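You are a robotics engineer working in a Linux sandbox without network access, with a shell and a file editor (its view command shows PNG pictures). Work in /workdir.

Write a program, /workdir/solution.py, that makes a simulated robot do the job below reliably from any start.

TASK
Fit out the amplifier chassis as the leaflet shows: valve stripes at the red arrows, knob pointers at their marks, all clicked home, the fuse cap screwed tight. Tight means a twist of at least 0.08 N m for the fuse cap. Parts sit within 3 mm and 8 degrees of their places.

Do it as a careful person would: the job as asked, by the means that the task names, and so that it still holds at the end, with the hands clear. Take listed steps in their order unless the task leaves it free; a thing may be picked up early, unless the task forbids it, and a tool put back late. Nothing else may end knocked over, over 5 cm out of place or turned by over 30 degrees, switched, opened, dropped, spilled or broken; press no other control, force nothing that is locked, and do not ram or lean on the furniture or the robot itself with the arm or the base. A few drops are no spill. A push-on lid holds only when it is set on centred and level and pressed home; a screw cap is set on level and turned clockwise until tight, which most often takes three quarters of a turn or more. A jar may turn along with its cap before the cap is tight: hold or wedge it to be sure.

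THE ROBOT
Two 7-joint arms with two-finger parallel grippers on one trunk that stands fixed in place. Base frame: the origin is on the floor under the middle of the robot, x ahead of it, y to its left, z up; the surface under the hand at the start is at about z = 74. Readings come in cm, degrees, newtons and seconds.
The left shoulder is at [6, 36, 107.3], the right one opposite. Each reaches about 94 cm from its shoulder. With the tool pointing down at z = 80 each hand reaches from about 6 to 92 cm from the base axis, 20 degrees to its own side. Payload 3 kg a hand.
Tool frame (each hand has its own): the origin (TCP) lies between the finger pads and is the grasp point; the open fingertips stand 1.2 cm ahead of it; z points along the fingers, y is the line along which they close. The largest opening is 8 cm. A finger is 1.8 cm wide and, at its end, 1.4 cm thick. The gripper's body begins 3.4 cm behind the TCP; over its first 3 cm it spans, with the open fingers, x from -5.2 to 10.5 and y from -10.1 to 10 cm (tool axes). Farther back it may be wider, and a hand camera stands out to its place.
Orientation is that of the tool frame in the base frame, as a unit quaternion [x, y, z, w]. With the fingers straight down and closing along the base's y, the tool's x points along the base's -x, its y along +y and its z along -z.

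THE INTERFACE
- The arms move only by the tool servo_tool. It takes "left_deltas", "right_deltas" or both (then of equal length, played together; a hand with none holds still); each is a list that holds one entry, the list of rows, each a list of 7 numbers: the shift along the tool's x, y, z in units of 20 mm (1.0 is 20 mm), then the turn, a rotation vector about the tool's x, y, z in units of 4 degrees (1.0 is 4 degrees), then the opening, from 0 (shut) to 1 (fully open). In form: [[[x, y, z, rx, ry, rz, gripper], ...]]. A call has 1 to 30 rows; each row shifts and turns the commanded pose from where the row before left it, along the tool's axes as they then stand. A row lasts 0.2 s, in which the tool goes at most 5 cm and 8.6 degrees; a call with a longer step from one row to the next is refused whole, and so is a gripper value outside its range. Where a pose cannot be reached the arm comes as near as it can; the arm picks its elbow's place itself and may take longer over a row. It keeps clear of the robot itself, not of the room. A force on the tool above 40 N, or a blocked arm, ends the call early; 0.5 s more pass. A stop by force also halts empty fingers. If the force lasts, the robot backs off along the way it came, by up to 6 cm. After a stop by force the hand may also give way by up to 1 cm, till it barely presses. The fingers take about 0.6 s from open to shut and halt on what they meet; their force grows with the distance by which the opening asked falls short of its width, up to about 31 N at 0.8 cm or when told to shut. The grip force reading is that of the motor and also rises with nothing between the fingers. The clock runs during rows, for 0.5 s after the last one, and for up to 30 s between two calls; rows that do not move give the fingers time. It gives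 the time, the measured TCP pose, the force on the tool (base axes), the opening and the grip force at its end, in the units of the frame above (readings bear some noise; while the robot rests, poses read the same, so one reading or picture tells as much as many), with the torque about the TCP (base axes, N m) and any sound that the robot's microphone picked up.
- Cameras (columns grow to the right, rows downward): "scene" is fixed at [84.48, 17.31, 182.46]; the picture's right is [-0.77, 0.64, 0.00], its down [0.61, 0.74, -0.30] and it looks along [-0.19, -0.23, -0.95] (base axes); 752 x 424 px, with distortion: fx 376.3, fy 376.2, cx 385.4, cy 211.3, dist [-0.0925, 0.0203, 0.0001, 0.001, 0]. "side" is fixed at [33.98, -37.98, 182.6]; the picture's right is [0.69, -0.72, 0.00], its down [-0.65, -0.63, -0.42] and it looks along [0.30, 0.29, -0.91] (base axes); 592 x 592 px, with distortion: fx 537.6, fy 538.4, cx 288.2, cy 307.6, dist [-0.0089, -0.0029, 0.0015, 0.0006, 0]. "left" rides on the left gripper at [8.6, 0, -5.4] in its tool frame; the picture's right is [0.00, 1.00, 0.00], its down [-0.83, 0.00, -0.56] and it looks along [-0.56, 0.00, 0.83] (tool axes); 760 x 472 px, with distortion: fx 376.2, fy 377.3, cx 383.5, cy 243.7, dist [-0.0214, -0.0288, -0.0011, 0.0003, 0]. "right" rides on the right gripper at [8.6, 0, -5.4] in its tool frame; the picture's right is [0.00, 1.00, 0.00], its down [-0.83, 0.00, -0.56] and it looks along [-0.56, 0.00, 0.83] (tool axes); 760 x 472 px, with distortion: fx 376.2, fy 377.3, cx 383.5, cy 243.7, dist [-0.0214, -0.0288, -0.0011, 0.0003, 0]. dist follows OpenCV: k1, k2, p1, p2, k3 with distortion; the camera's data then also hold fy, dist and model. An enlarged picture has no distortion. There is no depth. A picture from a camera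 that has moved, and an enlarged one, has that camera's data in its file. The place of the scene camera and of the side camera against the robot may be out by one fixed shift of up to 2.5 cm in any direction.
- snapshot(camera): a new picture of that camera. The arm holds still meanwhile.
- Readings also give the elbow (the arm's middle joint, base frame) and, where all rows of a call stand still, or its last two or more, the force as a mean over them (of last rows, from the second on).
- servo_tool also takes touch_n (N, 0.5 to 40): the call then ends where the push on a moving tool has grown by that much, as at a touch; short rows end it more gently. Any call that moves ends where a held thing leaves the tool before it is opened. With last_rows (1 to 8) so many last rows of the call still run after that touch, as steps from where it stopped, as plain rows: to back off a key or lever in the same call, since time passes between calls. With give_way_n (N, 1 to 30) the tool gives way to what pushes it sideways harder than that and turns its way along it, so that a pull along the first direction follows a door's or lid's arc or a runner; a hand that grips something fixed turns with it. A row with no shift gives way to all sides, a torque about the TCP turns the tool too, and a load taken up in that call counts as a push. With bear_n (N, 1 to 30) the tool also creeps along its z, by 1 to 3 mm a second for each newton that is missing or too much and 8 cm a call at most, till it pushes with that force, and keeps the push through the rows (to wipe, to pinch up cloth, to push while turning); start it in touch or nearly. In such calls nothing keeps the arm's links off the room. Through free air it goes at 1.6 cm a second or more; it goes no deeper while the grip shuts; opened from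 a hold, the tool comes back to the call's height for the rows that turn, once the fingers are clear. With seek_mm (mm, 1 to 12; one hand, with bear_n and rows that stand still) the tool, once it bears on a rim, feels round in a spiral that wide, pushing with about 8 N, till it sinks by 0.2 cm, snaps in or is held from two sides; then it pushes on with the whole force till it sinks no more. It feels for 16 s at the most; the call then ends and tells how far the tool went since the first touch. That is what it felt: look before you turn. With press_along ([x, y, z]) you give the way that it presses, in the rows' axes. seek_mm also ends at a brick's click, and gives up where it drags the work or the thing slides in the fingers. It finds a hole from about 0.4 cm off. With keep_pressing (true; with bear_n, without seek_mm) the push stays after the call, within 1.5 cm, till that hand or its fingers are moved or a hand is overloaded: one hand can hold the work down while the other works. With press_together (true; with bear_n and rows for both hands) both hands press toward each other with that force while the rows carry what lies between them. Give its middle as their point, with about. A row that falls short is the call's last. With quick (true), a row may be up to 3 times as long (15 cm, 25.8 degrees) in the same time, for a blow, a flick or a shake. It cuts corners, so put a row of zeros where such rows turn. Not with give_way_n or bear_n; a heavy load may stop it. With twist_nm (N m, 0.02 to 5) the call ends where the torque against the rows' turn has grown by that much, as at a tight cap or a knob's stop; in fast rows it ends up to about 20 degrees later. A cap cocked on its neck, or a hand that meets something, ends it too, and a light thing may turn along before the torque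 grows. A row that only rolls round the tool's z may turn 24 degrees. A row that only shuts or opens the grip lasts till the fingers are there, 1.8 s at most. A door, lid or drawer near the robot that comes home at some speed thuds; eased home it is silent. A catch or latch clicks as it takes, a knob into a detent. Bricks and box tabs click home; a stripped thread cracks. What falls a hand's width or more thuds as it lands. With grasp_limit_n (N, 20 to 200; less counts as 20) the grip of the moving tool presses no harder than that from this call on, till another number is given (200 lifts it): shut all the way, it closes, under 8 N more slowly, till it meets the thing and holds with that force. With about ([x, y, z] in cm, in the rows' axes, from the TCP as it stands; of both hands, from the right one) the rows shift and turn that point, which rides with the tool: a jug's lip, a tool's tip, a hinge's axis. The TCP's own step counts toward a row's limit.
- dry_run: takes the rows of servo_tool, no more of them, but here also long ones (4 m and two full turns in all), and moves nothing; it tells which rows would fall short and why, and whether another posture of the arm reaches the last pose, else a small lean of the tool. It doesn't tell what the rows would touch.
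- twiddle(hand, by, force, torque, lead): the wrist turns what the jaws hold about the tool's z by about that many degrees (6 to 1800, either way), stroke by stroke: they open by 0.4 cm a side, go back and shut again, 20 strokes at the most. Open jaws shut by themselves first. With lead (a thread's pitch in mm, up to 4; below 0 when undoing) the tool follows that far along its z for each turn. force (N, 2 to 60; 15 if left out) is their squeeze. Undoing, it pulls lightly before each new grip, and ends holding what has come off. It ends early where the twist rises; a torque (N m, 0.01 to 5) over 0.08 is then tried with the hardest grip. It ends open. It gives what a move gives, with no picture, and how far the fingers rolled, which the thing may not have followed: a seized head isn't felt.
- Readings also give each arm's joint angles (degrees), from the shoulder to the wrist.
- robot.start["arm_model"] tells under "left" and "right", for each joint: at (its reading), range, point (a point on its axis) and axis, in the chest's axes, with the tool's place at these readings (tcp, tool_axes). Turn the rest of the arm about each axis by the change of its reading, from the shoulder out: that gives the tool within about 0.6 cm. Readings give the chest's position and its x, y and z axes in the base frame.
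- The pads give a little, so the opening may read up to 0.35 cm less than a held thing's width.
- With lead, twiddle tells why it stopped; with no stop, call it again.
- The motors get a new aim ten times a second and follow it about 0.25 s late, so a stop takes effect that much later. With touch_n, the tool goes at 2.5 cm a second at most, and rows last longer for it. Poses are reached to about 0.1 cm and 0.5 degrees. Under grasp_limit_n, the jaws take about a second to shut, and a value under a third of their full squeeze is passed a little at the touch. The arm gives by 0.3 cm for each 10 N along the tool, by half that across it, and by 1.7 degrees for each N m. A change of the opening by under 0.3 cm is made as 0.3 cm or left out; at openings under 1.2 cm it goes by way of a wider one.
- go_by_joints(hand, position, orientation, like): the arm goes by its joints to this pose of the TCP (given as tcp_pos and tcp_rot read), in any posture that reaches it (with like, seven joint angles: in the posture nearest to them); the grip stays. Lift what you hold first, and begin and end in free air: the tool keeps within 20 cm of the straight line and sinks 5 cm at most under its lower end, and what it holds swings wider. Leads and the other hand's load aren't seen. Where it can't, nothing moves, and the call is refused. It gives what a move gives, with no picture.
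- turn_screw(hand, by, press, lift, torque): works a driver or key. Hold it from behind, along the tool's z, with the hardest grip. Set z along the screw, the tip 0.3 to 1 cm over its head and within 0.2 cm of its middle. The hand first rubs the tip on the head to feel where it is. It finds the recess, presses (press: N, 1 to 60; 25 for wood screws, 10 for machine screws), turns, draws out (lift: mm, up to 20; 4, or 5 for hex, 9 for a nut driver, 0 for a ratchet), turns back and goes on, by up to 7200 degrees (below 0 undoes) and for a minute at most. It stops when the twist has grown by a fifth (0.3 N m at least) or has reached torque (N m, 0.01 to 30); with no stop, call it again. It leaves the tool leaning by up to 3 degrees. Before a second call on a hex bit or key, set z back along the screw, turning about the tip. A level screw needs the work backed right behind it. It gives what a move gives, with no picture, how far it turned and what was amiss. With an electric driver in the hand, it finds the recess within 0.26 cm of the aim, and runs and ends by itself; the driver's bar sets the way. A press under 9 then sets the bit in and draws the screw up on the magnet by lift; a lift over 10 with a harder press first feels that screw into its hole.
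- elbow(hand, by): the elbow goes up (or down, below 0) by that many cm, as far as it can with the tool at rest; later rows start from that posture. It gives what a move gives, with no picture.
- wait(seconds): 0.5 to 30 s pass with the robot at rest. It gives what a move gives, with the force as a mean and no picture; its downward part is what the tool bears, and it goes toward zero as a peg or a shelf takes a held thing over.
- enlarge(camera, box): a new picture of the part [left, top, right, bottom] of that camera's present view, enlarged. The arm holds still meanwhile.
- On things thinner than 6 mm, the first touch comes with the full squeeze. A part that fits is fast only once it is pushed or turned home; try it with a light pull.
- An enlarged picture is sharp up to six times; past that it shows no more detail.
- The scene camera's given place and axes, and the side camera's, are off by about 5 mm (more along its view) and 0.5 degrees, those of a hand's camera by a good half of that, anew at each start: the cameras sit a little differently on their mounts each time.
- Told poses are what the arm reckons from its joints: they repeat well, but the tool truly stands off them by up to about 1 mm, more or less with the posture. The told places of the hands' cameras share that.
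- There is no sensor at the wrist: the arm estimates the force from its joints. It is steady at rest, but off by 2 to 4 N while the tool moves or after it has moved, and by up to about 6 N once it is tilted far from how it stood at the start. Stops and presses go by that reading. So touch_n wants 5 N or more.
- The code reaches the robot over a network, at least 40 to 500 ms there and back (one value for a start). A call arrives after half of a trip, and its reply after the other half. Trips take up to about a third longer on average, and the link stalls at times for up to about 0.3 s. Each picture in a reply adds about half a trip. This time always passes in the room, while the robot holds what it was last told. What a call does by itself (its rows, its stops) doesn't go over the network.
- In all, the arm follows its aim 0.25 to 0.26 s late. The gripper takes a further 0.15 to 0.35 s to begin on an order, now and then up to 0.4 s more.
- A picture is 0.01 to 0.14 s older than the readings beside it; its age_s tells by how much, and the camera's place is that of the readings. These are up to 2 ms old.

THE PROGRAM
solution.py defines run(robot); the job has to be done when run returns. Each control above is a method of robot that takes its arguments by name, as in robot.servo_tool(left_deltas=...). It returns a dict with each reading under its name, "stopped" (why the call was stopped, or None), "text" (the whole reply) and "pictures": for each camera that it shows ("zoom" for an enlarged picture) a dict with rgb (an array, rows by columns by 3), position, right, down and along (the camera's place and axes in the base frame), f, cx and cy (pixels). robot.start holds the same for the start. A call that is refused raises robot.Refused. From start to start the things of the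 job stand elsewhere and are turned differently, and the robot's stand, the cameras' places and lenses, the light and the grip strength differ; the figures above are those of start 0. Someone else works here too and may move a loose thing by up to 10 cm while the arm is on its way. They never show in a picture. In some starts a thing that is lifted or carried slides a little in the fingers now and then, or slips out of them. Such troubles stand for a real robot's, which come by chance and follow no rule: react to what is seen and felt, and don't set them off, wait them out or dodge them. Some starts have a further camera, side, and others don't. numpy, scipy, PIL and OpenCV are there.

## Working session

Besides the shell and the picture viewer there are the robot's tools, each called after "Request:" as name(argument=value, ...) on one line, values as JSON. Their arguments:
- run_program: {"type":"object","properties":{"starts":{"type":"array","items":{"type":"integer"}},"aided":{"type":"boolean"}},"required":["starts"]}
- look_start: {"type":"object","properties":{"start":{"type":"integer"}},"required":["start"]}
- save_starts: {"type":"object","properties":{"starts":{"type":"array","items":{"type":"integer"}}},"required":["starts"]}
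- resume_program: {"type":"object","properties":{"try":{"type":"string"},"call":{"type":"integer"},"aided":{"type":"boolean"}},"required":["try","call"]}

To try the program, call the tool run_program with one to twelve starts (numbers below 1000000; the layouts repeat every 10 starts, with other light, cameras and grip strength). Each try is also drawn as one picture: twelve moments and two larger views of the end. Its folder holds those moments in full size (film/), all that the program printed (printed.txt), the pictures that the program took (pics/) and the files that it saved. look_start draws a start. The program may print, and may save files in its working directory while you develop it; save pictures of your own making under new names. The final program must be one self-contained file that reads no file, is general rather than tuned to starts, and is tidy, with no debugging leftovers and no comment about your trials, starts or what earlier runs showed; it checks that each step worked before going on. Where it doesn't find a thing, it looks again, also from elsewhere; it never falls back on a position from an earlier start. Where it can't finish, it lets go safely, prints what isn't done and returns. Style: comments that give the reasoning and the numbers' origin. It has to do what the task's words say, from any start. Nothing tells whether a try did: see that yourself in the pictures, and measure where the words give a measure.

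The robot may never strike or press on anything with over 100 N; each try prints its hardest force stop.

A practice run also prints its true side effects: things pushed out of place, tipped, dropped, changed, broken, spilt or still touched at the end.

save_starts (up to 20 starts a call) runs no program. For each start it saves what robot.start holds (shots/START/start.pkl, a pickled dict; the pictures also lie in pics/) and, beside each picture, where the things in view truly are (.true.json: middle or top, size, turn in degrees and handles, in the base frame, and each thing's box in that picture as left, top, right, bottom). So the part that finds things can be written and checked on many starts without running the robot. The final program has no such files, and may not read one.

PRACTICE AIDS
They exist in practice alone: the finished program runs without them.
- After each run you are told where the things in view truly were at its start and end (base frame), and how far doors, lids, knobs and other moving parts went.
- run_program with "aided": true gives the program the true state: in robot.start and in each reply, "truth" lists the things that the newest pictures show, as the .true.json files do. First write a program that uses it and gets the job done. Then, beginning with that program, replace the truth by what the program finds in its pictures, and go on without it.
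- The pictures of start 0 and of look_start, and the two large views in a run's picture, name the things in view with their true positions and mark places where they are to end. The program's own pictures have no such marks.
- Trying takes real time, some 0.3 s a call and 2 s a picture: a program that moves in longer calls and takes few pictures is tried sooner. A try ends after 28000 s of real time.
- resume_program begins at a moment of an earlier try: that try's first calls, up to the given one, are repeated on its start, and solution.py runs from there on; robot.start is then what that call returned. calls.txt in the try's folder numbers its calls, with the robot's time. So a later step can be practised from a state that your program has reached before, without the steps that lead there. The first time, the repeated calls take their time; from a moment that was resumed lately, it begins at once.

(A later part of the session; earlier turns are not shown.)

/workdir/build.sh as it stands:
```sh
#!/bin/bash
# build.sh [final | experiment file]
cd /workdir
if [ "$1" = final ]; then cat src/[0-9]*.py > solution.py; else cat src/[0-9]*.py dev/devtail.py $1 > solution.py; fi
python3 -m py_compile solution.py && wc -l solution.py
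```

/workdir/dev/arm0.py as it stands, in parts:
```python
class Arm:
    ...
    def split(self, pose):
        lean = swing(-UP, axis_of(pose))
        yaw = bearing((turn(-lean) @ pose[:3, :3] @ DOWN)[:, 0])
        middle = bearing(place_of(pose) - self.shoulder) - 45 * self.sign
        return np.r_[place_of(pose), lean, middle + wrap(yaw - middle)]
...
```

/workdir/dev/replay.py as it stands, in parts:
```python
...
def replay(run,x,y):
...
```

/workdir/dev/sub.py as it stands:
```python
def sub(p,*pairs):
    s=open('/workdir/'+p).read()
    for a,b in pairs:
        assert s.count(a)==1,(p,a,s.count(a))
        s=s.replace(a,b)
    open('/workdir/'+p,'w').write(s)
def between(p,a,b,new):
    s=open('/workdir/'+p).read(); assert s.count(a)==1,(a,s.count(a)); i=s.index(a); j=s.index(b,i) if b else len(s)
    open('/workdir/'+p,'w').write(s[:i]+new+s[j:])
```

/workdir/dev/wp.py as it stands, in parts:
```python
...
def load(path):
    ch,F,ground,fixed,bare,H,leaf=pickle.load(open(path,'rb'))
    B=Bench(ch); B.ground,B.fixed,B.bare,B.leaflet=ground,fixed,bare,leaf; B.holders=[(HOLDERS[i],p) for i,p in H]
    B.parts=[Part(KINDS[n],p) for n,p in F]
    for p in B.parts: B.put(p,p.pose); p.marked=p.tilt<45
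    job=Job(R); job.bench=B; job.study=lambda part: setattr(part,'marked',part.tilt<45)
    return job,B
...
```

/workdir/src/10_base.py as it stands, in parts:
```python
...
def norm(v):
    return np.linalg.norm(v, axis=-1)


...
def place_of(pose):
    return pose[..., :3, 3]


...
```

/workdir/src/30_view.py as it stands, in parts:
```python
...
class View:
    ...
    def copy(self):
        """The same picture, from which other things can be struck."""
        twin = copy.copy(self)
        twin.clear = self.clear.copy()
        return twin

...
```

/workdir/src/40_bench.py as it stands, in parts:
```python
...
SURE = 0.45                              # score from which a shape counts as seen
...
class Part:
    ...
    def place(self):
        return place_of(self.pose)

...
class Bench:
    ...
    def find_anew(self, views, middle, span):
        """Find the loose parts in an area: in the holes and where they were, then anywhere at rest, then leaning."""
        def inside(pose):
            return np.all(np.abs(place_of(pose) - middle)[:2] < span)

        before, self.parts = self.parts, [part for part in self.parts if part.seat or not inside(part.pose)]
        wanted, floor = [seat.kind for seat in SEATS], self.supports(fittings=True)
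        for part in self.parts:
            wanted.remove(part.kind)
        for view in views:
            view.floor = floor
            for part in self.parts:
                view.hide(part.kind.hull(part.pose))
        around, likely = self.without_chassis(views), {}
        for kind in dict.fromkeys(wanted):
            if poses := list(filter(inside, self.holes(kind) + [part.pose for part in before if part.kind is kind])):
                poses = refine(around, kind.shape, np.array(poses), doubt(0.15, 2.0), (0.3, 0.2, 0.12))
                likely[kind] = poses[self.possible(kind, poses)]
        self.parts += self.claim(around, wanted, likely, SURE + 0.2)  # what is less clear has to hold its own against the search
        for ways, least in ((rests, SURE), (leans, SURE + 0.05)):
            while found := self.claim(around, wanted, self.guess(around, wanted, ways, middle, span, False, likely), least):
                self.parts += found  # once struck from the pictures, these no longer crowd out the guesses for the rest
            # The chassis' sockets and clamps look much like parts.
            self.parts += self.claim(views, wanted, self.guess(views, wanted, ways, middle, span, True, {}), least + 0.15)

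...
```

```bash
cd /workdir && cat dev/show.py; cat dev/runpics.py; cat dev/timeline.py; ls runs/036_start18 runs/036_start18/film; python3 - <<'E'
import json,glob
for f in glob.glob('shots/18/*.true.json')+glob.glob('shots/18/pics/*.true.json')+glob.glob('shots/8/pics/*.true.json'):
    print(f)
    d=json.load(open(f))
    for t in (d if isinstance(d,list) else d.get('things',d)): print('  ',str(t)[:200])
    break
E
grep -n -A20 "^found" runs/036_start18/printed.txt | sed -n 22,44p
```

```text
"""show.py run cols scale n n n ... : montage of the zooms at these calls (or o-files by name)"""
exec(open('/workdir/dev/runpics.py').read())
run,cols,sc=sys.argv[1],int(sys.argv[2]),float(sys.argv[3]); Z=zooms(run); ims=[];L=[]
for a in sys.argv[4:]:
    if '-' in a: fs=[(n,Z[n]) for n in Z if int(a.split('-')[0])<=n<=int(a.split('-')[1])]
    elif a[0]=='o': fs=[(a,f) for f in sorted(glob.glob(f'/workdir/runs/{run}/o{int(a[1:]):04d}_*.jpg'))]
    else: fs=[(a,Z[int(a)])]
    for n,f in fs: ims.append(cv2.resize(cv2.imread(f),None,fx=sc,fy=sc,interpolation=cv2.INTER_AREA)); L.append(str(n))
cv2.imwrite('/workdir/pics/a.png',mont(ims,cols,L))
exec(open("/workdir/dev/env.py").read())
import json,re
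def zooms(run):
    """call number -> picture dict"""
    calls=[l.split() for l in open(f'/workdir/runs/{run}/calls.txt')]
    ns=[int(c[0]) for c in calls if 'enlarge' in c]
    fs=sorted(glob.glob(f'/workdir/runs/{run}/pics/*_zoom.png'),key=lambda f:int(os.path.basename(f).split('_')[0]))
    return dict(zip(ns,fs))
def pic(f):
    d=json.load(open(f[:-3]+'json')); d['rgb']=cv2.imread(f)[:,:,::-1].copy(); return d
import pickle
def run_arms(run):
    A={}
    for f in sorted(glob.glob(f'/workdir/runs/{run}/k*.pkl')):
        d=pickle.load(open(f,'rb'))
        if d['side'] not in A: a=A[d['side']]=FakeArm(d['side']); a.mount,a.white,a.load=d['mount'],d['white'],None; a.lens=np.linalg.inv(d['tool'])@d['told']
    return A
def run_view(run,n,target,cache={}):
    if run not in cache: cache[run]=zooms(run),run_arms(run),{int(l.split()[0]):l for l in open(f'/workdir/runs/{run}/calls.txt')}
    Z,A,C=cache[run]; arm=A['left' if 'left' in C[n] else 'right']; v=View(pic(Z[n]),arm,np.asarray(target,float)); return v
def kept(run,name='held'):
    Z=zooms(run)
    for f in sorted(glob.glob(f'/workdir/runs/{run}/k*_{name}.pkl')):
        d=pickle.load(open(f,'rb')); a=FakeArm(d['side']); a.mount,a.white,a.tool,a.load=d['mount'],d['white'],d['tool'],None
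        v=View(pic(Z[d['n']]),a,place_of(d['guess']))
        for finger in np.split(fingers(d['opening'] + 0.1), 2): v.hide(carry(v.tool, finger * [1.15, 1.0, 1.0] + 0.1 * UP))
        yield d,v,{q.kind.name:q.kind for q in SEATS}[d['kind']]
"""timeline.py run a b : where each zoom between these calls aims (hit on z=77) and how wide it is"""
exec(open('/workdir/dev/runpics.py').read())
run=sys.argv[1]; Z=zooms(run); T={int(l.split()[0]):l.split()[1] for l in open(f'/workdir/runs/{run}/calls.txt')}
for n in Z:
    if int(sys.argv[2])<=n<=int(sys.argv[3]):
        c=json.load(open(Z[n][:-3]+'json')); R=np.array([c['right'],c['down'],c['along']]); d=np.array([(380-c['cx'])/c['f'],(236-c['cy'])/c['f'],1])@R
        p=np.array(c['position']); t=(77-p[2])/d[2]; print(f"{n}@{float(T[n]):.0f}:({(p+t*d)[0]:.0f},{(p+t*d)[1]:.0f})w{760*t/c['f']:.0f}",end=' ')
print()
runs/036_start18:
calls.txt
film
film.png
pics
printed.txt
solution.py

runs/036_start18/film:
00_0s.png
01_22s.png
02_60s.png
03_80s.png
04_101s.png
05_134s.png
06_163s.png
07_227s.png
08_269s.png
09_319s.png
10_430s.png
11_505s.png
shots/18/pics/000_side.true.json
   {'name': 'amplifier chassis', 'centre': [71.5, -6.0, 80.1], 'size': [32.0, 20.0, 10.6], 'yaw': -90.0, 'tilt': 0, 'foot_top_z': [74.8, 85.4], 'box': [155, 218, 298, 407]}
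   {'name': 'glass fuse', 'centre': [71.0, -45.0, 76.4], 'size': [0.6, 0.6, 3.2], 'yaw': -90.0, 'tilt': 0, 'foot_top_z': [74.8, 78.0], 'box': [205, 168, 210, 178]}
   {'name': 'small valve', 'centre': [71.0, 31.0, 78.1], 'size': [2.0, 2.0, 5.7], 'yaw': -90.0, 'tilt': 0, 'foot_top_z': [75.3, 81.0], 'box': [240, 512, 259, 544]}
   {'name': 'screening can', 'centre': [83.1, -29.0, 76.2], 'size': [2.8, 2.8, 6.5], 'yaw': -179.0, 'tilt': 90, 'foot_top_z': [74.5, 77.8], 'box': [140, 215, 156, 249]}
   {'name': 'small valve', 'centre': [71.0, 24.0, 78.1], 'size': [2.0, 2.0, 5.7], 'yaw': -90.0, 'tilt': 0, 'foot_top_z': [75.3, 81.0], 'box': [234, 460, 252, 492]}
   {'name': 'screening can', 'centre': [76.9, -31.5, 76.2], 'size': [2.8, 2.8, 6.5], 'yaw': 39.0, 'tilt': 90, 'foot_top_z': [74.5, 77.8], 'box': [164, 207, 198, 232]}
   {'name': 'small valve', 'centre': [71.2, 11.7, 75.8], 'size': [2.0, 2.0, 5.7], 'yaw': -107.0, 'tilt': 90, 'foot_top_z': [74.6, 77.0], 'box': [213, 398, 253, 416]}
   {'name': 'screening can', 'centre': [81.5, -43.0, 78.0], 'size': [2.8, 2.8, 6.5], 'yaw': -90.0, 'tilt': 0, 'foot_top_z': [74.8, 81.3], 'box': [145, 161, 164, 197]}
   {'name': 'output valve', 'centre': [80.0, 24.0, 79.7], 'size': [3.2, 3.2, 9.3], 'yaw': -65.0, 'tilt': 0, 'foot_top_z': [75.1, 84.4], 'box': [154, 453, 187, 505]}
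   {'name': 'output valve', 'centre': [80.0, 17.0, 79.7], 'size': [3.2, 3.2, 9.3], 'yaw': -110.0, 'tilt': 0, 'foot_top_z': [75.1, 84.4], 'box': [154, 406, 184, 456]}
   {'name': 'rectifier valve', 'centre': [80.0, 31.0, 78.9], 'size': [3.2, 3.2, 7.7], 'yaw': -55.0, 'tilt': 0, 'foot_top_z': [75.1, 82.8], 'box': [157, 515, 189, 560]}
   {'name': 'filter capacitor', 'centre': [71.8, -25.6, 76.6], 'size': [3.5, 3.5, 5.8], 'yaw': 3.0, 'tilt': 90, 'foot_top_z': [74.2, 78.9], 'box': [199, 220, 221, 238]}
   {'name': 'filter capacitor', 'centre': [65.6, -30.3, 76.6], 'size': [3.5, 3.5, 5.8], 'yaw': 12.0, 'tilt': 90, 'foot_top_z': [74.5, 78.6], 'box': [229, 201, 255, 233]}
   {'name': 'red pointer knob', 'centre': [64.3, -40.1, 75.7], 'size': [2.3, 2.3, 1.8], 'yaw': 166.0, 'tilt': 0, 'foot_top_z': [74.8, 76.6], 'box': [237, 182, 249, 197]}
   {'name': 'blue pointer knob', 'centre': [60.3, 15.7, 75.7], 'size': [2.3, 2.3, 1.8], 'yaw': 28.0, 'tilt': 0, 'foot_top_z': [74.8, 76.6], 'box': [305, 412, 322, 432]}
   {'name': 'green pointer knob', 'centre': [51.1, 31.8, 74.9], 'size': [2.3, 2.3, 1.8], 'yaw': -2.0, 'tilt': 0, 'foot_top_z': [74.0, 75.8], 'box': [399, 511, 419, 535]}
--
40:found 18 #154 t=352 real=260 chassis [71.47 -5.94 79.32] tilt 0.0/-44 spin -0.1 holders 3
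41-      rectifier valve [79.96 31.08 78.9 ] tilt 0.0/59 spin 0.0 | truth rectifier valve [80.0, 31.0, 78.9] tilt 0 yaw -55.0
42-      output valve [79.96 24.08 79.7 ] tilt 0.0/-155 spin 0.0 | truth output valve [80.0, 24.0, 79.7] tilt 0 yaw -65.0
43-      output valve [79.94 17.09 79.7 ] tilt 0.0/-167 spin 0.0 | truth output valve [80.0, 17.0, 79.7] tilt 0 yaw -110.0
44-      small valve [70.95 24.09 78.14] tilt 0.0/-20 spin -0.0 | truth small valve [71.0, 24.0, 78.1] tilt 0 yaw -90.0
45-      small valve [70.95 31.07 78.14] tilt 0.0/37 spin -0.0 | truth small valve [71.0, 31.0, 78.1] tilt 0 yaw -90.0
46-      fuse [ 70.92 -44.93  76.38] tilt 0.0/-135 spin -0.1 | truth glass fuse [71.0, -45.0, 76.4] tilt 0 yaw -90.0
47-      filter capacitor [ 65.51 -30.2   76.55] tilt 89.9/102 spin 12.3 | truth filter capacitor [65.6, -30.3, 76.6] tilt 90 yaw 12.0
48-      filter capacitor [ 71.76 -25.57  76.57] tilt 90.0/-87 spin 2.8 | truth filter capacitor [71.8, -25.6, 76.6] tilt 90 yaw 3.0
49-      screening can [ 81.44 -42.94  78.06] tilt 0.0/-2 spin -0.0 | truth screening can [81.5, -43.0, 78.0] tilt 0 yaw -90.0
50-      screening can [ 76.89 -31.44  76.17] tilt 89.8/-51 spin 39.2 | truth screening can [76.9, -31.5, 76.2] tilt 90 yaw 39.0
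51-      screening can [ 83.02 -28.94  76.19] tilt 90.0/91 spin 1.0 | truth screening can [83.1, -29.0, 76.2] tilt 90 yaw -179.0
52-      small valve [71.2  11.76 75.82] tilt 89.9/163 spin 72.4 | truth small valve [71.2, 11.7, 75.8] tilt 90 yaw -107.0
53-      fuse cap [ 64.42 -48.95  75.9 ] tilt 0.0/79 spin -0.0 
54-      white knob [54.4  19.87 75.35] tilt 22.5/-176 spin -0.2 
55-      yellow knob [ 52.15 -31.35  74.92] tilt 0.0/-178 spin -0.1 
56-      blue knob [60.24 15.77 75.72] tilt 0.0/-169 spin -0.0 | truth blue pointer knob [60.3, 15.7, 75.7] tilt 0 yaw 28.0
57-      green knob [51.02 31.87 74.92] tilt 0.0/-85 spin -0.0 | truth green pointer knob [51.1, 31.8, 74.9] tilt 0 yaw -2.0
58-      red knob [ 64.23 -40.07  75.72] tilt 0.0/-179 spin -0.0 | truth red pointer knob [64.3, -40.1, 75.7] tilt 0 yaw 166.0
59-SURVEY 18 holders 3 leaflet [ 88.2  -58.93  74.58] bare 224844 mat 70400 unlike first: [('screening can', array([ 76.89, -31.44,  76.17]))]
60-  unwind #162 right [110.7, -31.2, -111.8, 98.3, -30.9, 76.5, -8.5]
--
```

```bash
cd /workdir && cat src/70_scout.py src/80_job.py | head -c 29000
```

```text
# ---------------------------------------------------------------------------------------------
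# Getting about and looking.  One arm works at a time; the other waits at its home.
# ---------------------------------------------------------------------------------------------

TABLE = np.array([68.0, 0.0, 74.0])      # a point on the table, in the middle of what both arms reach


def seen_from(arm, target, azimuth, slant):
    """A liking for lines of sight with that slant, that far to the side of the one from the shoulder."""
    wish = np.cos(np.radians(slant)) * UP - np.sin(np.radians(slant)) * heading(bearing(target - arm.shoulder) + azimuth)
    return lambda rays: -angle_between(rays, wish) / 6.0


def unlike(views, part):
    """A liking for lines of sight that add most to the views taken of a part, and show its ends if it lies.

    A picture tells only in which plane through the eye the part's axis lies, so these planes should cross.
    """
    axis, taken = axis_of(part.pose), [place_of(view.camera) - part.place for view in views]
    ends = 4.0 * (part.kind.topsy and part.tilt > 45.0)

    def liking(rays):
        news = [angle_between(rays, ray).clip(0.0, 65.0) / 28.0 + 3.0 * norm(np.cross(unit(np.cross(axis, rays)), unit(np.cross(axis, ray))))
                for ray in taken]
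        return np.min(news or [0.0], axis=0) - np.abs(angle_between(rays, UP) - 36.0) / 20.0 + ends * np.abs(rays @ axis).clip(0.0, 0.55)
    return liking


class Scout:
    def __init__(self, robot):
        self.arms = [Arm(robot, "left"), Arm(robot, "right")]
        # Until the chassis is found, this stands for things of any height that may be on the table.
        self.bench = Bench(frame(place=TABLE + (MAT_HEIGHT + CHASSIS_HEIGHT) * UP))
        self.bench.fixed += 13.0
        self.vantages = itertools.cycle([(45.0, 22.0), (70.0, 29.0), (30.0, 15.0)])  # azimuth and slant of each survey's pictures
        self.misses = 0                                                              # close looks in a row that found no part

    def travel(self, arm, goal):
        room = Room(self.bench, arm.load)
        for mover, pose in [(other, other.home) for other in self.arms if other is not arm] + [(arm, goal)]:
            for attempt in range(4):  # a row that falls short is a call's last
                if mover.is_at(pose):
                    break
                if mover.wound or attempt == 2:
                    mover.unwind()
                if why := mover.follow(room.route(mover, pose)):
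                    raise Mishap(f"the {mover.side} arm was stopped on its way: {why}", place_of(mover.tool))
        if not arm.is_at(goal):
            raise Mishap(f"the {arm.side} arm doesn't reach {place_of(goal).round()}")

    def look(self, arms, target, width, distance, liking, part=None):
        """A picture of a point, or of the part there, from the best place that a hand can get to."""
        room = Room(self.bench, part)
        azimuth, slant, farther = grid(np.arange(0, 360, 15), np.arange(8, 58, 7), [0, 5, 10]).T
        choices = []
        for arm in arms:
            tools = arm.viewpoints(target, azimuth, slant, distance + farther)
            eyes = place_of(tools @ arm.lens)
            way = norm(place_of(tools) - place_of(arm.tool)) / 40.0 + angle_between(tools[:, :3, 0], arm.tool[:3, 0]) / 180.0
            costs = 2.0 * arm.posture(tools)[0] + 0.15 * farther + way - liking(unit(eyes - target))
            if part:
                costs += 6.0 * room.hidden(part.kind.hull(part.pose)[::5], eyes)
            costs[room.shortfall(arm, tools) > -1.0] = np.inf
            choices.append((costs.min(), arm, tools[costs.argmin()]))
        cost, arm, tool = min(choices, key=lambda choice: choice[0])
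        if np.isinf(cost):
            return []
        self.travel(arm, tool)
        return [arm.picture(target, width)]

    def arm_for(self, point):
        return min(self.arms, key=lambda arm: norm(point - arm.shoulder))

    def locate(self, uncalibrated=()):
        """Find the chassis in a wide picture; then fit it in close ones, and with it these arms' cameras.  Gives those."""
        for azimuth, arm in itertools.product((0.0, 40.0, -40.0), self.arms):
            target = TABLE + [0.0, 8.0 * arm.sign, 5.0]
            chassis = find_chassis(self.look([arm], target, 200.0, 42.0, seen_from(arm, target, azimuth, 25.0)), TABLE)
            if chassis is None:
                continue
            if not uncalibrated:  # its height is known by then
                chassis[2, 3] = self.bench.chassis[2, 3]
            self.bench.move_chassis(chassis)
            views = []
            for arm in sorted(self.arms, key=lambda other: other is not arm):
                target = place_of(chassis) + [0.0, 4.0 * arm.sign, 0.0]
                # Only views from different distances tell an error along the camera's axis from one of height.
                for side, slant, distance in ((65, 36, 21), (0, 8, 42), (0, 45, 32), (-65, 36, 21)):
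                    views += self.look([arm], target, 30.0, distance, seen_from(arm, target, side, slant))
            for view in views:
                self.bench.mask(view)
            chassis = calibrate(views, chassis, uncalibrated, 5.0 if uncalibrated else 0.002)
            if all(sight_chassis(view, chassis) is not None for view in views):
                self.bench.move_chassis(chassis)
                return views
        raise Mishap("the chassis is nowhere to be seen")

    def set_up(self):
        """Calibrate the cameras on the chassis.  Pictures leave its height in doubt by 0.3 cm, so that is felt too."""
        views = self.locate(self.arms)
        spot = self.bench.chassis @ frame(DOWN, [-3.9, 3.5, 1.35])  # the shut fingertips on its top, 0.8 cm from any socket
        arm = self.arm_for(place_of(spot))
        arm.aperture = 0.0
        self.travel(arm, shifted(spot, 1.0 * UP))
        arm.glide(shifted(spot, -0.8 * UP), 0.085, touch_n=5.0)
        pressed = shifted(arm.tool, -0.5 * UP)  # after a touch the hand gives way; this bears on again with 5 to 10 N
        arm.glide(pressed, 0.1)
        # Of what is seen, what is felt and what the table's given height makes it, the middle value holds.
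        error = np.median([0.0, arm.tool[2, 3] - spot[2, 3], TABLE[2] - self.bench.table])
        arm.follow(arm.between(pressed, shifted(spot, 4.0 * UP), 1.0))
        arm.aperture = 8.0
        self.bench.move_chassis(calibrate(views, shifted(self.bench.chassis, error * UP), self.arms, 0.002))

    def survey(self):
        """Picture the table around the chassis, patch by patch and from two sides, other ones each time, and map it."""
        middle, views, wide = place_of(self.bench.chassis), [], []
        azimuth, slant = next(self.vantages)
        for arm in sorted(self.arms, key=lambda arm: arm.is_at(arm.home)):
            patches = [(-21, 9), (-21, 27), (-21, 44), (-4, 44), (-4, 27), (13, 27), (13, 44)]
            targets = [middle + [x, y * arm.sign, -3.8] for x, y in patches]
            for side, order in ((azimuth, targets), (-azimuth, targets[::-1])):
                for target in order:
                    views += self.look([arm], target, 36.0, 38.0, seen_from(arm, target, side, slant))
            target = middle + [0.0, 12.0 * arm.sign, 0.0]
            wide += self.look([arm], target, 200.0, 42.0, seen_from(arm, target, 0.0, 25.0))
        self.bench.find_furniture(views + wide)
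        self.bench.find_anew(views, middle + [-4.0, 0.0, 0.0], (27.0, 55.0))

    def search_near(self, point):
        """Look around a point for the parts that are missing, also on the chassis."""
        target, arm, views = np.r_[point[:2], self.bench.supports()[cells_of(point)] + 1.0], self.arm_for(point), []
        for side, slant in ((60, 29), (0, 8), (0, 36), (-60, 29)):
            views += self.look([arm], target, 42.0, 36.0, seen_from(arm, target, side, slant))
        self.bench.find_anew(views, target, (14.7, 14.7))

    def study(self, part, views=()):
        """Look at a part closely, from more sides until its pose and its right end are sure and its mark is read."""
        kind, views = part.kind, list(views)
        part.marked, sure = part.marked and part.fast, False  # a part that is fast keeps its spin, even if its mark is hidden
        for count in range(2, 6):
            for _ in range(count - len(views)):
                views += self.look(self.arms, part.place, kind.length + 8.0, 20.0, unlike(views, part), part)
            for view in views:
                self.bench.mask(view, part)
            flips = (0.0, 180.0) if kind.topsy and not part.seat else (0.0,)
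            poses = np.array([polish(views, kind, part.pose @ frame(turn([flip, 0.0, 0.0]))) for flip in flips])
            merits = agreement(views, kind.shape, poses, bonus=1 / 300)  # the wrong way round it leaves a bore unexplained
            pose = poses[merits.argmax()]
            score = agreement(views, kind.shape, pose[None])[0]
            sure = score > SURE and (part.seat or self.bench.possible(kind, pose[None], part)[0])
            if sure:
                self.bench.put(part, self.bench.settle(views, kind, pose))
                if len(flips) > 1 and np.ptp(merits) < 0.11 or count == 2 and score < SURE + 0.25:
                    continue
                if not kind.mark or part.tilt > 45.0:
                    break
                if (pose := read_mark(views, kind, part.pose)) is not None:
                    part.pose, part.marked = pose, True
                    break
            elif count > 2:
                break
        self.misses = 0 if sure else self.misses + 1
        if not sure:
            raise Lost(part, "isn't where it was")


# ---------------------------------------------------------------------------------------------
# The job
# ---------------------------------------------------------------------------------------------

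MOVES = 15               # tries for one seat; a lying part takes three moves when all goes well
TOUCH = 7.0              # a push that counts as a touch; the force reading drifts by up to 4 N
PRESS = 33.0             # push fits take up to 30 N, and the arm backs off at 40
# Where a part is tried around its aim if it meets a rim, as the seats take their parts only from
# about 0.1 cm off: an even spiral, out to 0.27 cm along the line on which the fingers close and to
# 0.43 across it, where neither the pads nor the hand's camera fix the part's place as well.
PROBES = 0.06 * np.sqrt(np.arange(32.0))[:, None] * heading(137.5 * np.arange(32.0)) * [0.8, 1.3, 0.0]


def squared(hold, endwise):
    """A part's pose in the tool's frame once the pads have centred it and, by its sides, turned it flat to them."""
    along = axis_of(hold) * [1, endwise, 1]
    return frame(turn(swing(axis_of(hold), along)) @ hold[:3, :3], place_of(hold) * [1, 0, 1])


class Job(Scout):

    # ---- taking and leaving

    def approach(self, part, move):
        """Come down around a part, after a last look at it from just above, and shut the fingers."""
        arm, kind = move.arm, part.kind
        rise = kind.hull(part.pose)[:, 2].max() + 1.5 - carry(move.start, fingers(move.opening))[:, 2].min()
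        hover, planned = shifted(move.start, max(rise, 3.5) * UP), part.place
        arm.aperture = move.opening
        self.travel(arm, hover)
        view = arm.picture(part.place, kind.length + 6.0)
        self.bench.mask(view, part)
        pose, score = best_fit([view], kind.shape, part.pose[None], doubt((0.15, 0.15, 0.03), 0.5), (0.3, 0.2, 0.12))
        if part.hides:
            pose = part.pose
        elif score < SURE or norm(place_of(pose) - part.place) > 0.25:
            pose = part.pose
            self.study(part)
            if norm(place_of(pose) - part.place) > 0.2 or angle_between(axis_of(pose), axis_of(part.pose)) > 5.0:
                raise Mishap(f"the {kind.name} has moved")
            self.travel(arm, hover)
        start = shifted(move.start, place_of(pose) - planned)
        arm.glide(shifted(start, 3.0 * UP))
        arm.glide(start, 0.3, touch_n=TOUCH)
        if arm.tool[2, 3] > start[2, 3] + 0.5:  # a finger that lands on the part itself stops higher up than that
            raise Lost(part, "or something next to it is in the fingers' way")
        arm.grip(0.0)
        endwise = move.width == kind.length
        if abs(arm.opening - move.width) > 0.5 + 0.2 * endwise or arm.opening < kind.radius:  # the pads give by up to 0.35 cm
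            arm.grip(move.opening)
            raise Lost(part, "isn't between the fingers as it should be")
        arm.load, arm.touched, arm.hold = part, part, squared(np.linalg.inv(arm.tool) @ pose, endwise)

    def lift(self, arm, opening):
        part = arm.load
        if arm.glide(shifted(arm.tool, 1.6 * UP), 0.4, touch_n=20.0):
            self.let_go(arm, opening)
            raise Lost(part, "didn't come up freely")
        part.seat, part.fast = None, False

    def aim(self, arm, goal, lift):
        """Hold the part that high over its goal, and take a picture that tells how it sits in the fingers."""
        kind = arm.load.kind
        self.travel(arm, shifted(goal @ np.linalg.inv(arm.hold), lift * UP))
        view = arm.picture(place_of(arm.tool @ arm.hold) - 0.25 * kind.length * UP, kind.length + 12.0)
        arm.hold = np.linalg.inv(arm.tool) @ fit_held(view, kind, arm.tool @ arm.hold)
        return view

    def let_go(self, arm, opening):
        """Open the fingers and rise until they are clear of the part."""
        part, arm.load = arm.load, None
        self.bench.put(part, arm.tool @ arm.hold)
        arm.grip(opening)
        rise = part.kind.hull(part.pose)[:, 2].max() + 1.5 - carry(arm.tool, fingers(opening))[:, 2].min()
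        arm.glide(shifted(arm.tool, max(rise, 3.5) * UP), 1.0)

    def put_down(self, arm, goal, opening):
        self.aim(arm, goal, 1.8)
        # Short rows keep the touch light, although the stop takes effect 0.25 s late.
        arm.glide(shifted(goal @ np.linalg.inv(arm.hold), -0.9 * UP), 0.085, touch_n=5.0)
        self.let_go(arm, opening)

    def put_aside(self, arm):
        """Put down what the hand holds, in any way in which it will rest."""
        if (goal := Room(self.bench, arm.load).rest_for(arm)) is None:
            raise Mishap(f"there is no room to put down the {arm.load.kind.name}")
        self.put_down(arm, goal, min(arm.opening + 2.0, 8.0))

    def shove(self, part, move):
        arm = move.arm
        arm.aperture = 0.0
        self.travel(arm, shifted(move.start, 4.0 * UP))
        if arm.glide(move.start, 0.3, touch_n=TOUCH) or arm.glide(move.end, 0.3, touch_n=2 * TOUCH):
            arm.glide(shifted(arm.tool, 4.0 * UP), 1.0)
            raise Lost(part, "can't be pushed along")
        arm.glide(shifted(arm.tool, 0.8 * unit(place_of(move.start) - place_of(move.end)) + 0.3 * UP), 0.5)
        arm.glide(shifted(arm.tool, 4.0 * UP), 1.0)
        part.pose = move.pose

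    # ---- fitting

    def sight(self, arm, seat, spin):
        """The tool's pose for a part at home.  With part and chassis in one picture, the errors of arm and camera drop out."""
        view = self.aim(arm, seat.pose(self.bench.chassis, spin=spin), seat.mouth - seat.depth + 1.3)
        if seat.kind.mark == "pointer":  # a knob has flats, which the pads turn to themselves
            arm.hold = arm.hold @ frame(yawed(pointer_skew(view, seat.kind, arm.tool @ arm.hold) or 0.0))
        self.bench.mask(view, arm.load)
        view.hide(arm.load.kind.hull(arm.tool @ arm.hold))
        if (chassis := sight_chassis(view, self.bench.chassis)) is None:
            raise Moved("the chassis isn't where it was")
        creep = np.linalg.inv(self.bench.chassis) @ chassis  # the pushes shift it a little
        self.bench.move_chassis(self.bench.chassis @ frame(yawed(0.5 * bearing(creep[:3, 0])), place_of(creep) * [0.5, 0.5, 0.0]))
        return seat.pose(chassis, spin=spin) @ np.linalg.inv(arm.hold)

    def press(self, arm, tool, seat):
        """Lower the part lightly and, unless it has met a rim, push it home."""
        arm.push(shifted(tool, -0.6 * UP), TOUCH)
        height = arm.tool[2, 3] - tool[2, 3]
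        if not seat.clicks:
            arm.load.fast = height <= seat.entered
        elif height <= seat.entered:
            # A push bends the arm up by 0.05 cm for each N, and outwards by a quarter of that.
            inward = unit((arm.shoulder - place_of(tool)) * [1, 1, 0])
            arm.push(shifted(arm.tool, (1.7 + height) * (inward / 4.0 - UP)), PRESS)

    def withdraw(self, arm, tool, seat):
        """Lift a part that hasn't gone in clear of its seat, as sliding on a rim would tilt it."""
        clear = frame(arm.tool[:3, :3], [*arm.tool[:2, 3], tool[2, 3] + seat.mouth - seat.depth + 0.7])
        if seat.kind is FUSE_CAP:  # a cap that resists has caught its thread
            arm.load.fast = bool(arm.glide(clear, 0.2, touch_n=10.0))
        else:
            arm.glide(clear, 0.5)

    def insert(self, arm, move):
        """Try the part at its aim and then around it."""
        seat, spin = move.seat, bearing((np.linalg.inv(self.bench.chassis) @ move.pose)[:3, 0])
        for number, probe in enumerate(PROBES):
            if number % 8 == 0:  # it may have slid in the fingers meanwhile
                aim = self.sight(arm, seat, spin)
                if angle_between(aim[:3, 1], move.end[:3, 1]) > 8.0 and np.isinf(Room(self.bench, arm.load).costs([arm], aim, move.opening)):
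                    raise Mishap(f"the {seat.kind.name} has turned so far in the fingers that the hand has no room")
            tool = shifted(aim, yawed(bearing(aim[:3, 1])) @ probe)
            arm.glide(shifted(tool, (seat.mouth - seat.depth + 0.45) * UP), 0.5)
            self.press(arm, tool, seat)
            if not arm.load.fast:
                self.withdraw(arm, tool, seat)
            if arm.load.fast:
                return
        raise Mishap(f"the {seat.kind.name} didn't go into its seat")

    def screw_on(self, arm):
        """Turn the cap until the twist has twice in a row reached nearly twice what is asked for."""
        part, start, stops = arm.load, arm.tool, 0
        arm.load = None
        for _ in range(30):  # the thread takes about two turns, or 16 strokes
            arm.reply = arm.robot.twiddle(hand=arm.side, by=45.0, force=15.0, torque=0.15, lead=1.5)
            stops = stops + 1 if "twist" in (arm.reply["stopped"] or "") else 0
            arm.aperture = arm.opening
            start[2, 3] = arm.tool[2, 3]
            arm.glide(start)
            if stops == 2:
                break
        arm.load = part
        return stops == 2

    def install(self, arm, move):
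        part, seat = arm.load, move.seat
        if part.seat:  # it may only have to be turned, set upright or pressed
            tool = move.pose @ np.linalg.inv(arm.hold)
            arm.glide(frame(tool[:3, :3], [*tool[:2, 3], arm.tool[2, 3]]), 0.5)
            self.press(arm, tool, seat)
            if not part.fast and part.hides:
                self.withdraw(arm, tool, seat)
            elif not part.fast:
                self.lift(arm, move.opening)
        if not part.fast:
            self.insert(arm, move)
        if seat.kind is FUSE_CAP:
            part.fast = self.screw_on(arm)
        self.let_go(arm, move.opening)
        if not part.hides:
            self.verify(part, seat, [arm.picture(part.place, part.kind.length + 6.0)])

    def verify(self, part, seat, views=()):
        """Look at a part that has been fitted.  Rework is a risk, so a fault has to show twice.

        In between the chassis is sighted anew: a part that clings to an opening finger drags it along.
        """
        placing, fast = np.linalg.inv(self.bench.chassis) @ part.pose, part.fast
        with contextlib.suppress(Lost):
            self.study(part, views)
        if not self.is_home(part):
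            part.pose, part.seat, part.fast = self.bench.chassis @ placing, seat, fast
            self.locate()
            self.study(part)

    def is_home(self, part):
        """Whether a part is fast, and well within the 8 degrees that are asked for.  Its seat leaves it 0.1 cm of play."""
        if not part.fast:
            return False
        error = np.linalg.inv(part.seat.pose(self.bench.chassis)) @ part.pose
        return (norm(error[:2, 3]) < 0.5 and abs(error[2, 3]) < 0.4 and part.tilt < part.seat.lean
                and (not part.kind.mark or part.marked and abs(bearing(error[:3, 0])) < 5.0))

    def is_done(self, seat):
        return any(part.seat is seat and self.is_home(part) for part in self.bench.parts)

    def choose(self, seat):
        """The part for a seat and its next move, or else a move that gets a neighbour out of its way."""
        parts = ([part for part in self.bench.parts if part.seat is seat]
                 or [part for part in self.bench.parts if part.kind is seat.kind and not part.seat])
        if not parts:
            raise Missing(seat)
        part = min(parts, key=lambda part: Planner(self.bench, self.arms, part, seat).effort())
        if not part.seat:
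            self.study(part)
        planner = Planner(self.bench, self.arms, part, seat)
        move, effort = planner.best(), planner.effort()
        if move and planner.taking.min() <= AWKWARD:
            return part, move
        near = [other for other in self.bench.parts if other is not part and not other.seat and norm(other.place - part.place) < 15.0]
        eased = {other: min(Planner(self.bench, self.arms, part, seat, other).effort(), 99.0) + 0.1 * norm(other.place - part.place) for other in near}
        near.sort(key=eased.get)
        if cleared := self.clear([other for other in near if eased[other] + DETOUR < min(effort, 99.0)], part):
            return cleared
        if (shove := planner.shove()) and (move is None or shove.cost + DETOUR / 2 < planner.taking.min()):
            return part, shove
        if choice := (part, move) if move else self.clear(near, part):  # it may take more than one out of the way
            return choice
        raise Stuck(f"the {part.kind.name} can't be taken")

    def clear(self, others, part):
        """The first of these parts that can be moved out of the way of another, with its move; else None."""
        for other in others:
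            self.study(other)
            if move := Planner(self.bench, self.arms, other, next(seat for seat in SEATS if seat.kind is other.kind)).away_from(part.place):
                return other, move
        return None

    def advance(self, seat):
        """Make one move that brings a part nearer to this seat."""
        part, move = self.choose(seat)
        if not move.width:
            return self.shove(part, move)
        self.bench.failures.append(move.start)  # it counts as one until the part has been taken
        self.approach(part, move)
        if not (move.seat and part.seat is move.seat):
            self.lift(move.arm, move.opening)
        self.bench.failures.pop()
        if move.seat:
            self.install(move.arm, move)
        else:
            self.put_down(move.arm, move.pose, move.opening)

    def recover(self, mishap):
        """Get the hands free, and find again whatever has gone astray."""
        for arm in self.arms:
            if arm.load:
                self.put_aside(arm)
        if isinstance(mishap, Moved):
            self.locate()
        if isinstance(mishap, (Missing, Moved)) or self.misses > 2:  # a search nearby then only turns up things that look like it
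            self.misses = 0
            self.survey()
            if isinstance(mishap, Missing) and mishap.seat.kind is FUSE_CAP and all(part.kind is not FUSE_CAP for part in self.bench.parts):
                self.bench.parts.append(Part(FUSE_CAP, mishap.seat.pose(self.bench.chassis), mishap.seat))  # feel for it there
        elif mishap.place is not None:
            self.search_near(mishap.place)

    def attempt(self, step, *arguments):
        """Take a step, and if it goes wrong put things in order again, as far as that can be done.  Gives the mishaps."""
        mishaps = []
        for _ in range(4):
            try:
                step(*arguments)
                break
            except Mishap as mishap:
                print(f"Trouble: {mishap}.")
                mishaps.append(mishap)
                step, arguments = self.recover, [mishap]
        return mishaps

    def fit(self, seat):
        covered = [other for other in SEATS[:SEATS.index(seat)] if other.spot == seat.spot]
        for _ in range(MOVES):
            if self.is_done(seat) or not all(map(self.is_done, covered)) or any(arm.load for arm in self.arms):
                break
            if any(isinstance(mishap, Stuck) for mishap in self.attempt(self.advance, seat)):
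                break

    def inspect(self):
        """Look again at each part that shows: fitting its neighbours may have disturbed it."""
        for part in sorted(self.bench.parts, key=lambda part: -part.place[1]):
            if part.fast and part.kind not in (SMALL_VALVE, FUSE, FUSE_CAP):
                self.attempt(self.verify, part, part.seat)

    def finish(self):
        """Bring both hands clear of the work, and tell what isn't done."""
        for arm in self.arms:
            if arm.load:
                self.attempt(self.put_aside, arm)
            self.attempt(self.travel, arm, arm.home)
        for number, seat in enumerate(SEATS, 1):
            if not self.is_done(seat):
                print(f"Not done: step {number}, the {seat.kind.name}.")


def run(robot):
    job = Job(robot)
    try:
        job.set_up()
        job.survey()
        for _ in range(3):
            for seat in SEATS:
                job.fit(seat)
            job.inspect()
            if all(map(job.is_done, SEATS)):
                break
    except (Mishap, robot.Refused) as trouble:
        print(f"Trouble: {trouble}.")
    job.finish()
```

```bash
cd /workdir && cat src/70_scout.py src/80_job.py | tail -c +29001
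```

```text
(no output)
```

```bash
cd /workdir && export OMP_NUM_THREADS=1 && python3 - <<'E'
exec(open('/workdir/dev/sub.py').read())
sub('src/40_bench.py',("for ways, least in ((rests, SURE), (leans, SURE + 0.05)):","for ways, least in ((rests, SURE + 0.25), (rests, SURE), (leans, SURE + 0.05)):"),
('"""Find the loose parts in an area: in the holes and where they were, then anywhere at rest, then leaning."""','"""Find the loose parts in an area: in the holes and where they were, then at rest, the clearest first, then leaning."""'))
E
cat dev/env.py | head -30; ./build.sh; ls -d runs/03[3-6]*; timeout 550 python3 dev/replay.py 036_start18 71.5 -6 2>&1 | tail -40
```

```text
import sys,glob,time; sys.path.insert(0,'/workdir/dev')
from data import load,RUNS
from mont import mont
for f in sorted(glob.glob('/workdir/src/[0-9]*.py')): exec(compile(open(f).read(),f,'exec'))
class FakeArm:
    def __init__(s,side): s.side=side; s.mount=np.eye(4); s.white=np.ones(3); s.tool=None
def views_of(s):
    M,T=load(s); arms={k:FakeArm(k) for k in('left','right')}; V=[]
    for m in M:
        v=View(m['pic'],arms[m['side']],m['target']); v.tag=m['tag']; v.tool=m['tool']; v.file=m['file']; v.target=m['target']
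        for sg in(-1,1): v.hide(carry(m['tool'],np.r_[corners((-1.1,1.1),(sg*3.9,sg*5.6),(1.35,-1)),corners((-1.3,1.3),(sg*3.9,sg*7),(-3.5,-2))]))
        V.append(v)
    return V,T,arms
def draw(v,items,gain=1.0):
    im=np.ascontiguousarray((255*np.clip(v.rgb[:,:,::-1]*gain/255.,0,1)**0.8).astype(np.uint8))
    for shape,pose,*c in items:
        X,T,w=v.outline(shape,pose[None])
        for u in v.project(X[0][w[0]>0]):
            if abs(u).max()<3000: cv2.circle(im,(int(u[0]*16),int(u[1]*16)),20,c[0] if c else (0,255,0),-1,cv2.LINE_AA,4)
    return im
def crop(v,im,X,cm,size=260):
    u=v.project(np.array([X]))[0]; h=cm*v.f/norm(X-place_of(v.camera))/2; k=size/(2*h)
    return cv2.warpAffine(im,np.array([[k,0,-(u[0]-h)*k],[0,k,-(u[1]-h)*k]]),(size,size),flags=cv2.INTER_AREA if k<1 else cv2.INTER_CUBIC)
import os; DEBUG=os.environ.get('DEBUG')
2229 solution.py
runs/033_start23
runs/033_start24
runs/033_start25
runs/033_start28
runs/033_start39
runs/034_start100
runs/034_start101
runs/034_start102
runs/034_start103
runs/034_start104
runs/035_start105
runs/035_start106
runs/035_start107
runs/035_start108
runs/035_start109
runs/036_start13
runs/036_start18
runs/036_start2
  -> ['rectifier valve', 'output valve', 'output valve', 'small valve', 'small valve', 'fuse']
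claim 0.7 {'screening can': [([81.4, -43.0, 77.9], 0.85), ([83.0, -29.0, 76.2], 0.82), ([83.0, -29.2, 76.1], 0.68), ([81.4, -43.0, 77.9], 0.64), ([81.1, 10.3, 75.1], 0.67)]}
  -> ['filter capacitor', 'screening can', 'filter capacitor', 'screening can', 'small valve', 'white knob', 'fuse cap', 'yellow knob', 'blue knob', 'red knob', 'green knob']
claim 0.7 {'screening can': [([81.1, 10.3, 75.1], 0.67), ([76.9, -31.4, 76.1], 0.75), ([69.6, 10.3, 76.7], 0.6), ([81.4, -43.0, 77.9], 0.0), ([83.0, -29.0, 76.2], 0.0), ([83.0, -29.2, 76.1], 0.0), ([81.4, -43.0, 77.9], 0.0), ([81.1, 10.3, 75.1], 0.67)]}
  -> ['screening can']
claim 0.7 {}
  -> []
claim 0.85 {}
  -> []
claim 0.45 {}
  -> []
claim 0.6 {}
  -> []
claim 0.5 {}
  -> []
claim 0.65 {}
  -> []
34.599921226501465
   rectifier valve [79.95 31.08 78.87] tilt 0/47 
   output valve [79.94 17.08 79.67] tilt 0/125 
   output valve [79.94 24.07 79.67] tilt 0/159 
   small valve [70.9  24.07 78.12] tilt 0/-45 
   small valve [70.92 31.07 78.12] tilt 0/97 
   fuse [ 70.91 -44.94  76.37] tilt 0/-155 
   filter capacitor [ 71.75 -25.57  76.53] tilt 90/-88 
   screening can [ 81.41 -42.94  78.04] tilt 0/54 
   filter capacitor [ 65.5  -30.22  76.53] tilt 90/102 
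   screening can [ 83.   -28.96  76.19] tilt 90/91 
   small valve [71.2  11.73 75.77] tilt 90/163 
   white knob [54.41 19.88 75.29] tilt 23/180 
   fuse cap [ 64.42 -48.95  75.88] tilt 0/31 
   yellow knob [ 52.14 -31.37  74.9 ] tilt 0/-169 
   blue knob [60.23 15.78 75.7 ] tilt 0/154 
   red knob [ 64.22 -40.05  75.7 ] tilt 0/132 
   green knob [51.02 31.86 74.9 ] tilt 0/-76 
   screening can [ 76.87 -31.46  76.15] tilt 90/-51 
[[ 88.17 -58.91  74.63]
 [ 88.27 -16.91  74.51]
 [103.17 -16.88 100.18]
 [103.07 -58.88 100.3 ]]
```

```bash
cd /workdir && export OMP_NUM_THREADS=1 && ls shots && cat > dev/regress.py <<'E'
"""regress.py run... : offline first survey against the truth of the same layout"""
import sys; ARGS=sys.argv[1:]; sys.argv=sys.argv[:1]
exec(open('/workdir/dev/replay.py').read())
def truth(k):
    T={}
    for s in (k,k+10):
        for f in glob.glob(f'/workdir/shots/{s}/pics/*.true.json'):
            d=json.load(open(f))
            for t in (d if isinstance(d,list) else d['things']): T[(t['name'],tuple(np.round(t['centre'])))]=t
    return list(T.values())
for run in ARGS:
    T=truth(int(run.split('start')[1])%10); c=[t for t in T if 'chassis' in t['name']][0]['centre']
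    bench,arms,views,Z=replay(run,c[0],c[1]); t0=time.time()
    bench.find_anew([v.copy() for v in views],place_of(bench.chassis)+[-4,0,0],(27,55))
    odd=[(p.kind.name,p.place.round(1).tolist(),round(p.tilt)) for p in bench.parts if min(norm(p.place-t['centre']) for t in T)>0.6]
    lack=[(t['name'],t['centre']) for t in T if min(norm(p.place-t['centre']) for p in bench.parts)>0.6 and any(w in t['name'] for w in ('valve','can','capac','knob','fuse'))]
    print(run,len(bench.parts),f'{time.time()-t0:.0f}s','not in truth:',odd,'| lacking:',lack,flush=True)
E
timeout 570 python3 dev/regress.py 034_start100 034_start101 034_start102 034_start103 034_start104 035_start105 035_start106 035_start107 035_start108 035_start109 2>&1 | tail -30
```

```text
0
1
10
11
12
13
14
15
16
17
18
19
2
3
4
5
6
7
8
9
034_start100 18 70s not in truth: [('fuse cap', [63.1, -49.4, 75.1], 0), ('yellow knob', [58.8, -21.3, 75.7], 0), ('white knob', [49.6, 30.8, 75.5], 29)] | lacking: []
034_start101 18 47s not in truth: [('yellow knob', [61.2, -30.2, 75.7], 0), ('white knob', [54.9, 16.8, 75.7], 0), ('fuse cap', [47.2, -54.6, 75.2], 90), ('small valve', [62.9, 8.8, 76.1], 113)] | lacking: [('small valve', [62.8, 8.8, 76.8])]
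034_start102 18 40s not in truth: [('fuse cap', [65.2, -50.4, 75.1], 0), ('white knob', [45.3, 28.4, 74.9], 0), ('yellow knob', [54.6, -27.4, 75.1], 90)] | lacking: []
034_start103 18 41s not in truth: [('yellow knob', [54.2, -26.6, 74.9], 0), ('white knob', [66.1, 26.2, 75.7], 0), ('fuse cap', [62.5, -43.7, 75.9], 0)] | lacking: []
034_start104 18 20s not in truth: [('white knob', [65.5, 20.4, 75.7], 0), ('yellow knob', [59.5, -37.3, 75.3], 24), ('fuse cap', [70.4, -57.8, 75.2], 90)] | lacking: []
035_start105 18 37s not in truth: [('fuse cap', [63.8, -32.2, 75.9], 0), ('white knob', [58.1, 43.2, 75.7], 0), ('yellow knob', [64.7, -12.0, 75.7], 0)] | lacking: []
035_start106 18 43s not in truth: [('yellow knob', [53.8, -36.4, 74.9], 0), ('white knob', [44.9, 17.3, 74.9], 0), ('fuse cap', [61.5, -58.0, 75.2], 90)] | lacking: []
035_start107 18 15s not in truth: [('fuse cap', [47.7, -46.4, 75.1], 0), ('yellow knob', [65.1, -30.7, 75.7], 0), ('white knob', [58.6, 23.5, 75.7], 0)] | lacking: []
035_start108 18 27s not in truth: [('yellow knob', [52.1, -31.5, 74.9], 0), ('fuse cap', [64.4, -49.1, 75.9], 0), ('white knob', [54.5, 19.7, 75.2], 21)] | lacking: []
035_start109 18 28s not in truth: [('fuse cap', [62.0, -53.2, 75.9], 0), ('yellow knob', [64.0, -36.0, 75.7], 0), ('white knob', [60.8, 22.2, 75.7], 0)] | lacking: []
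```

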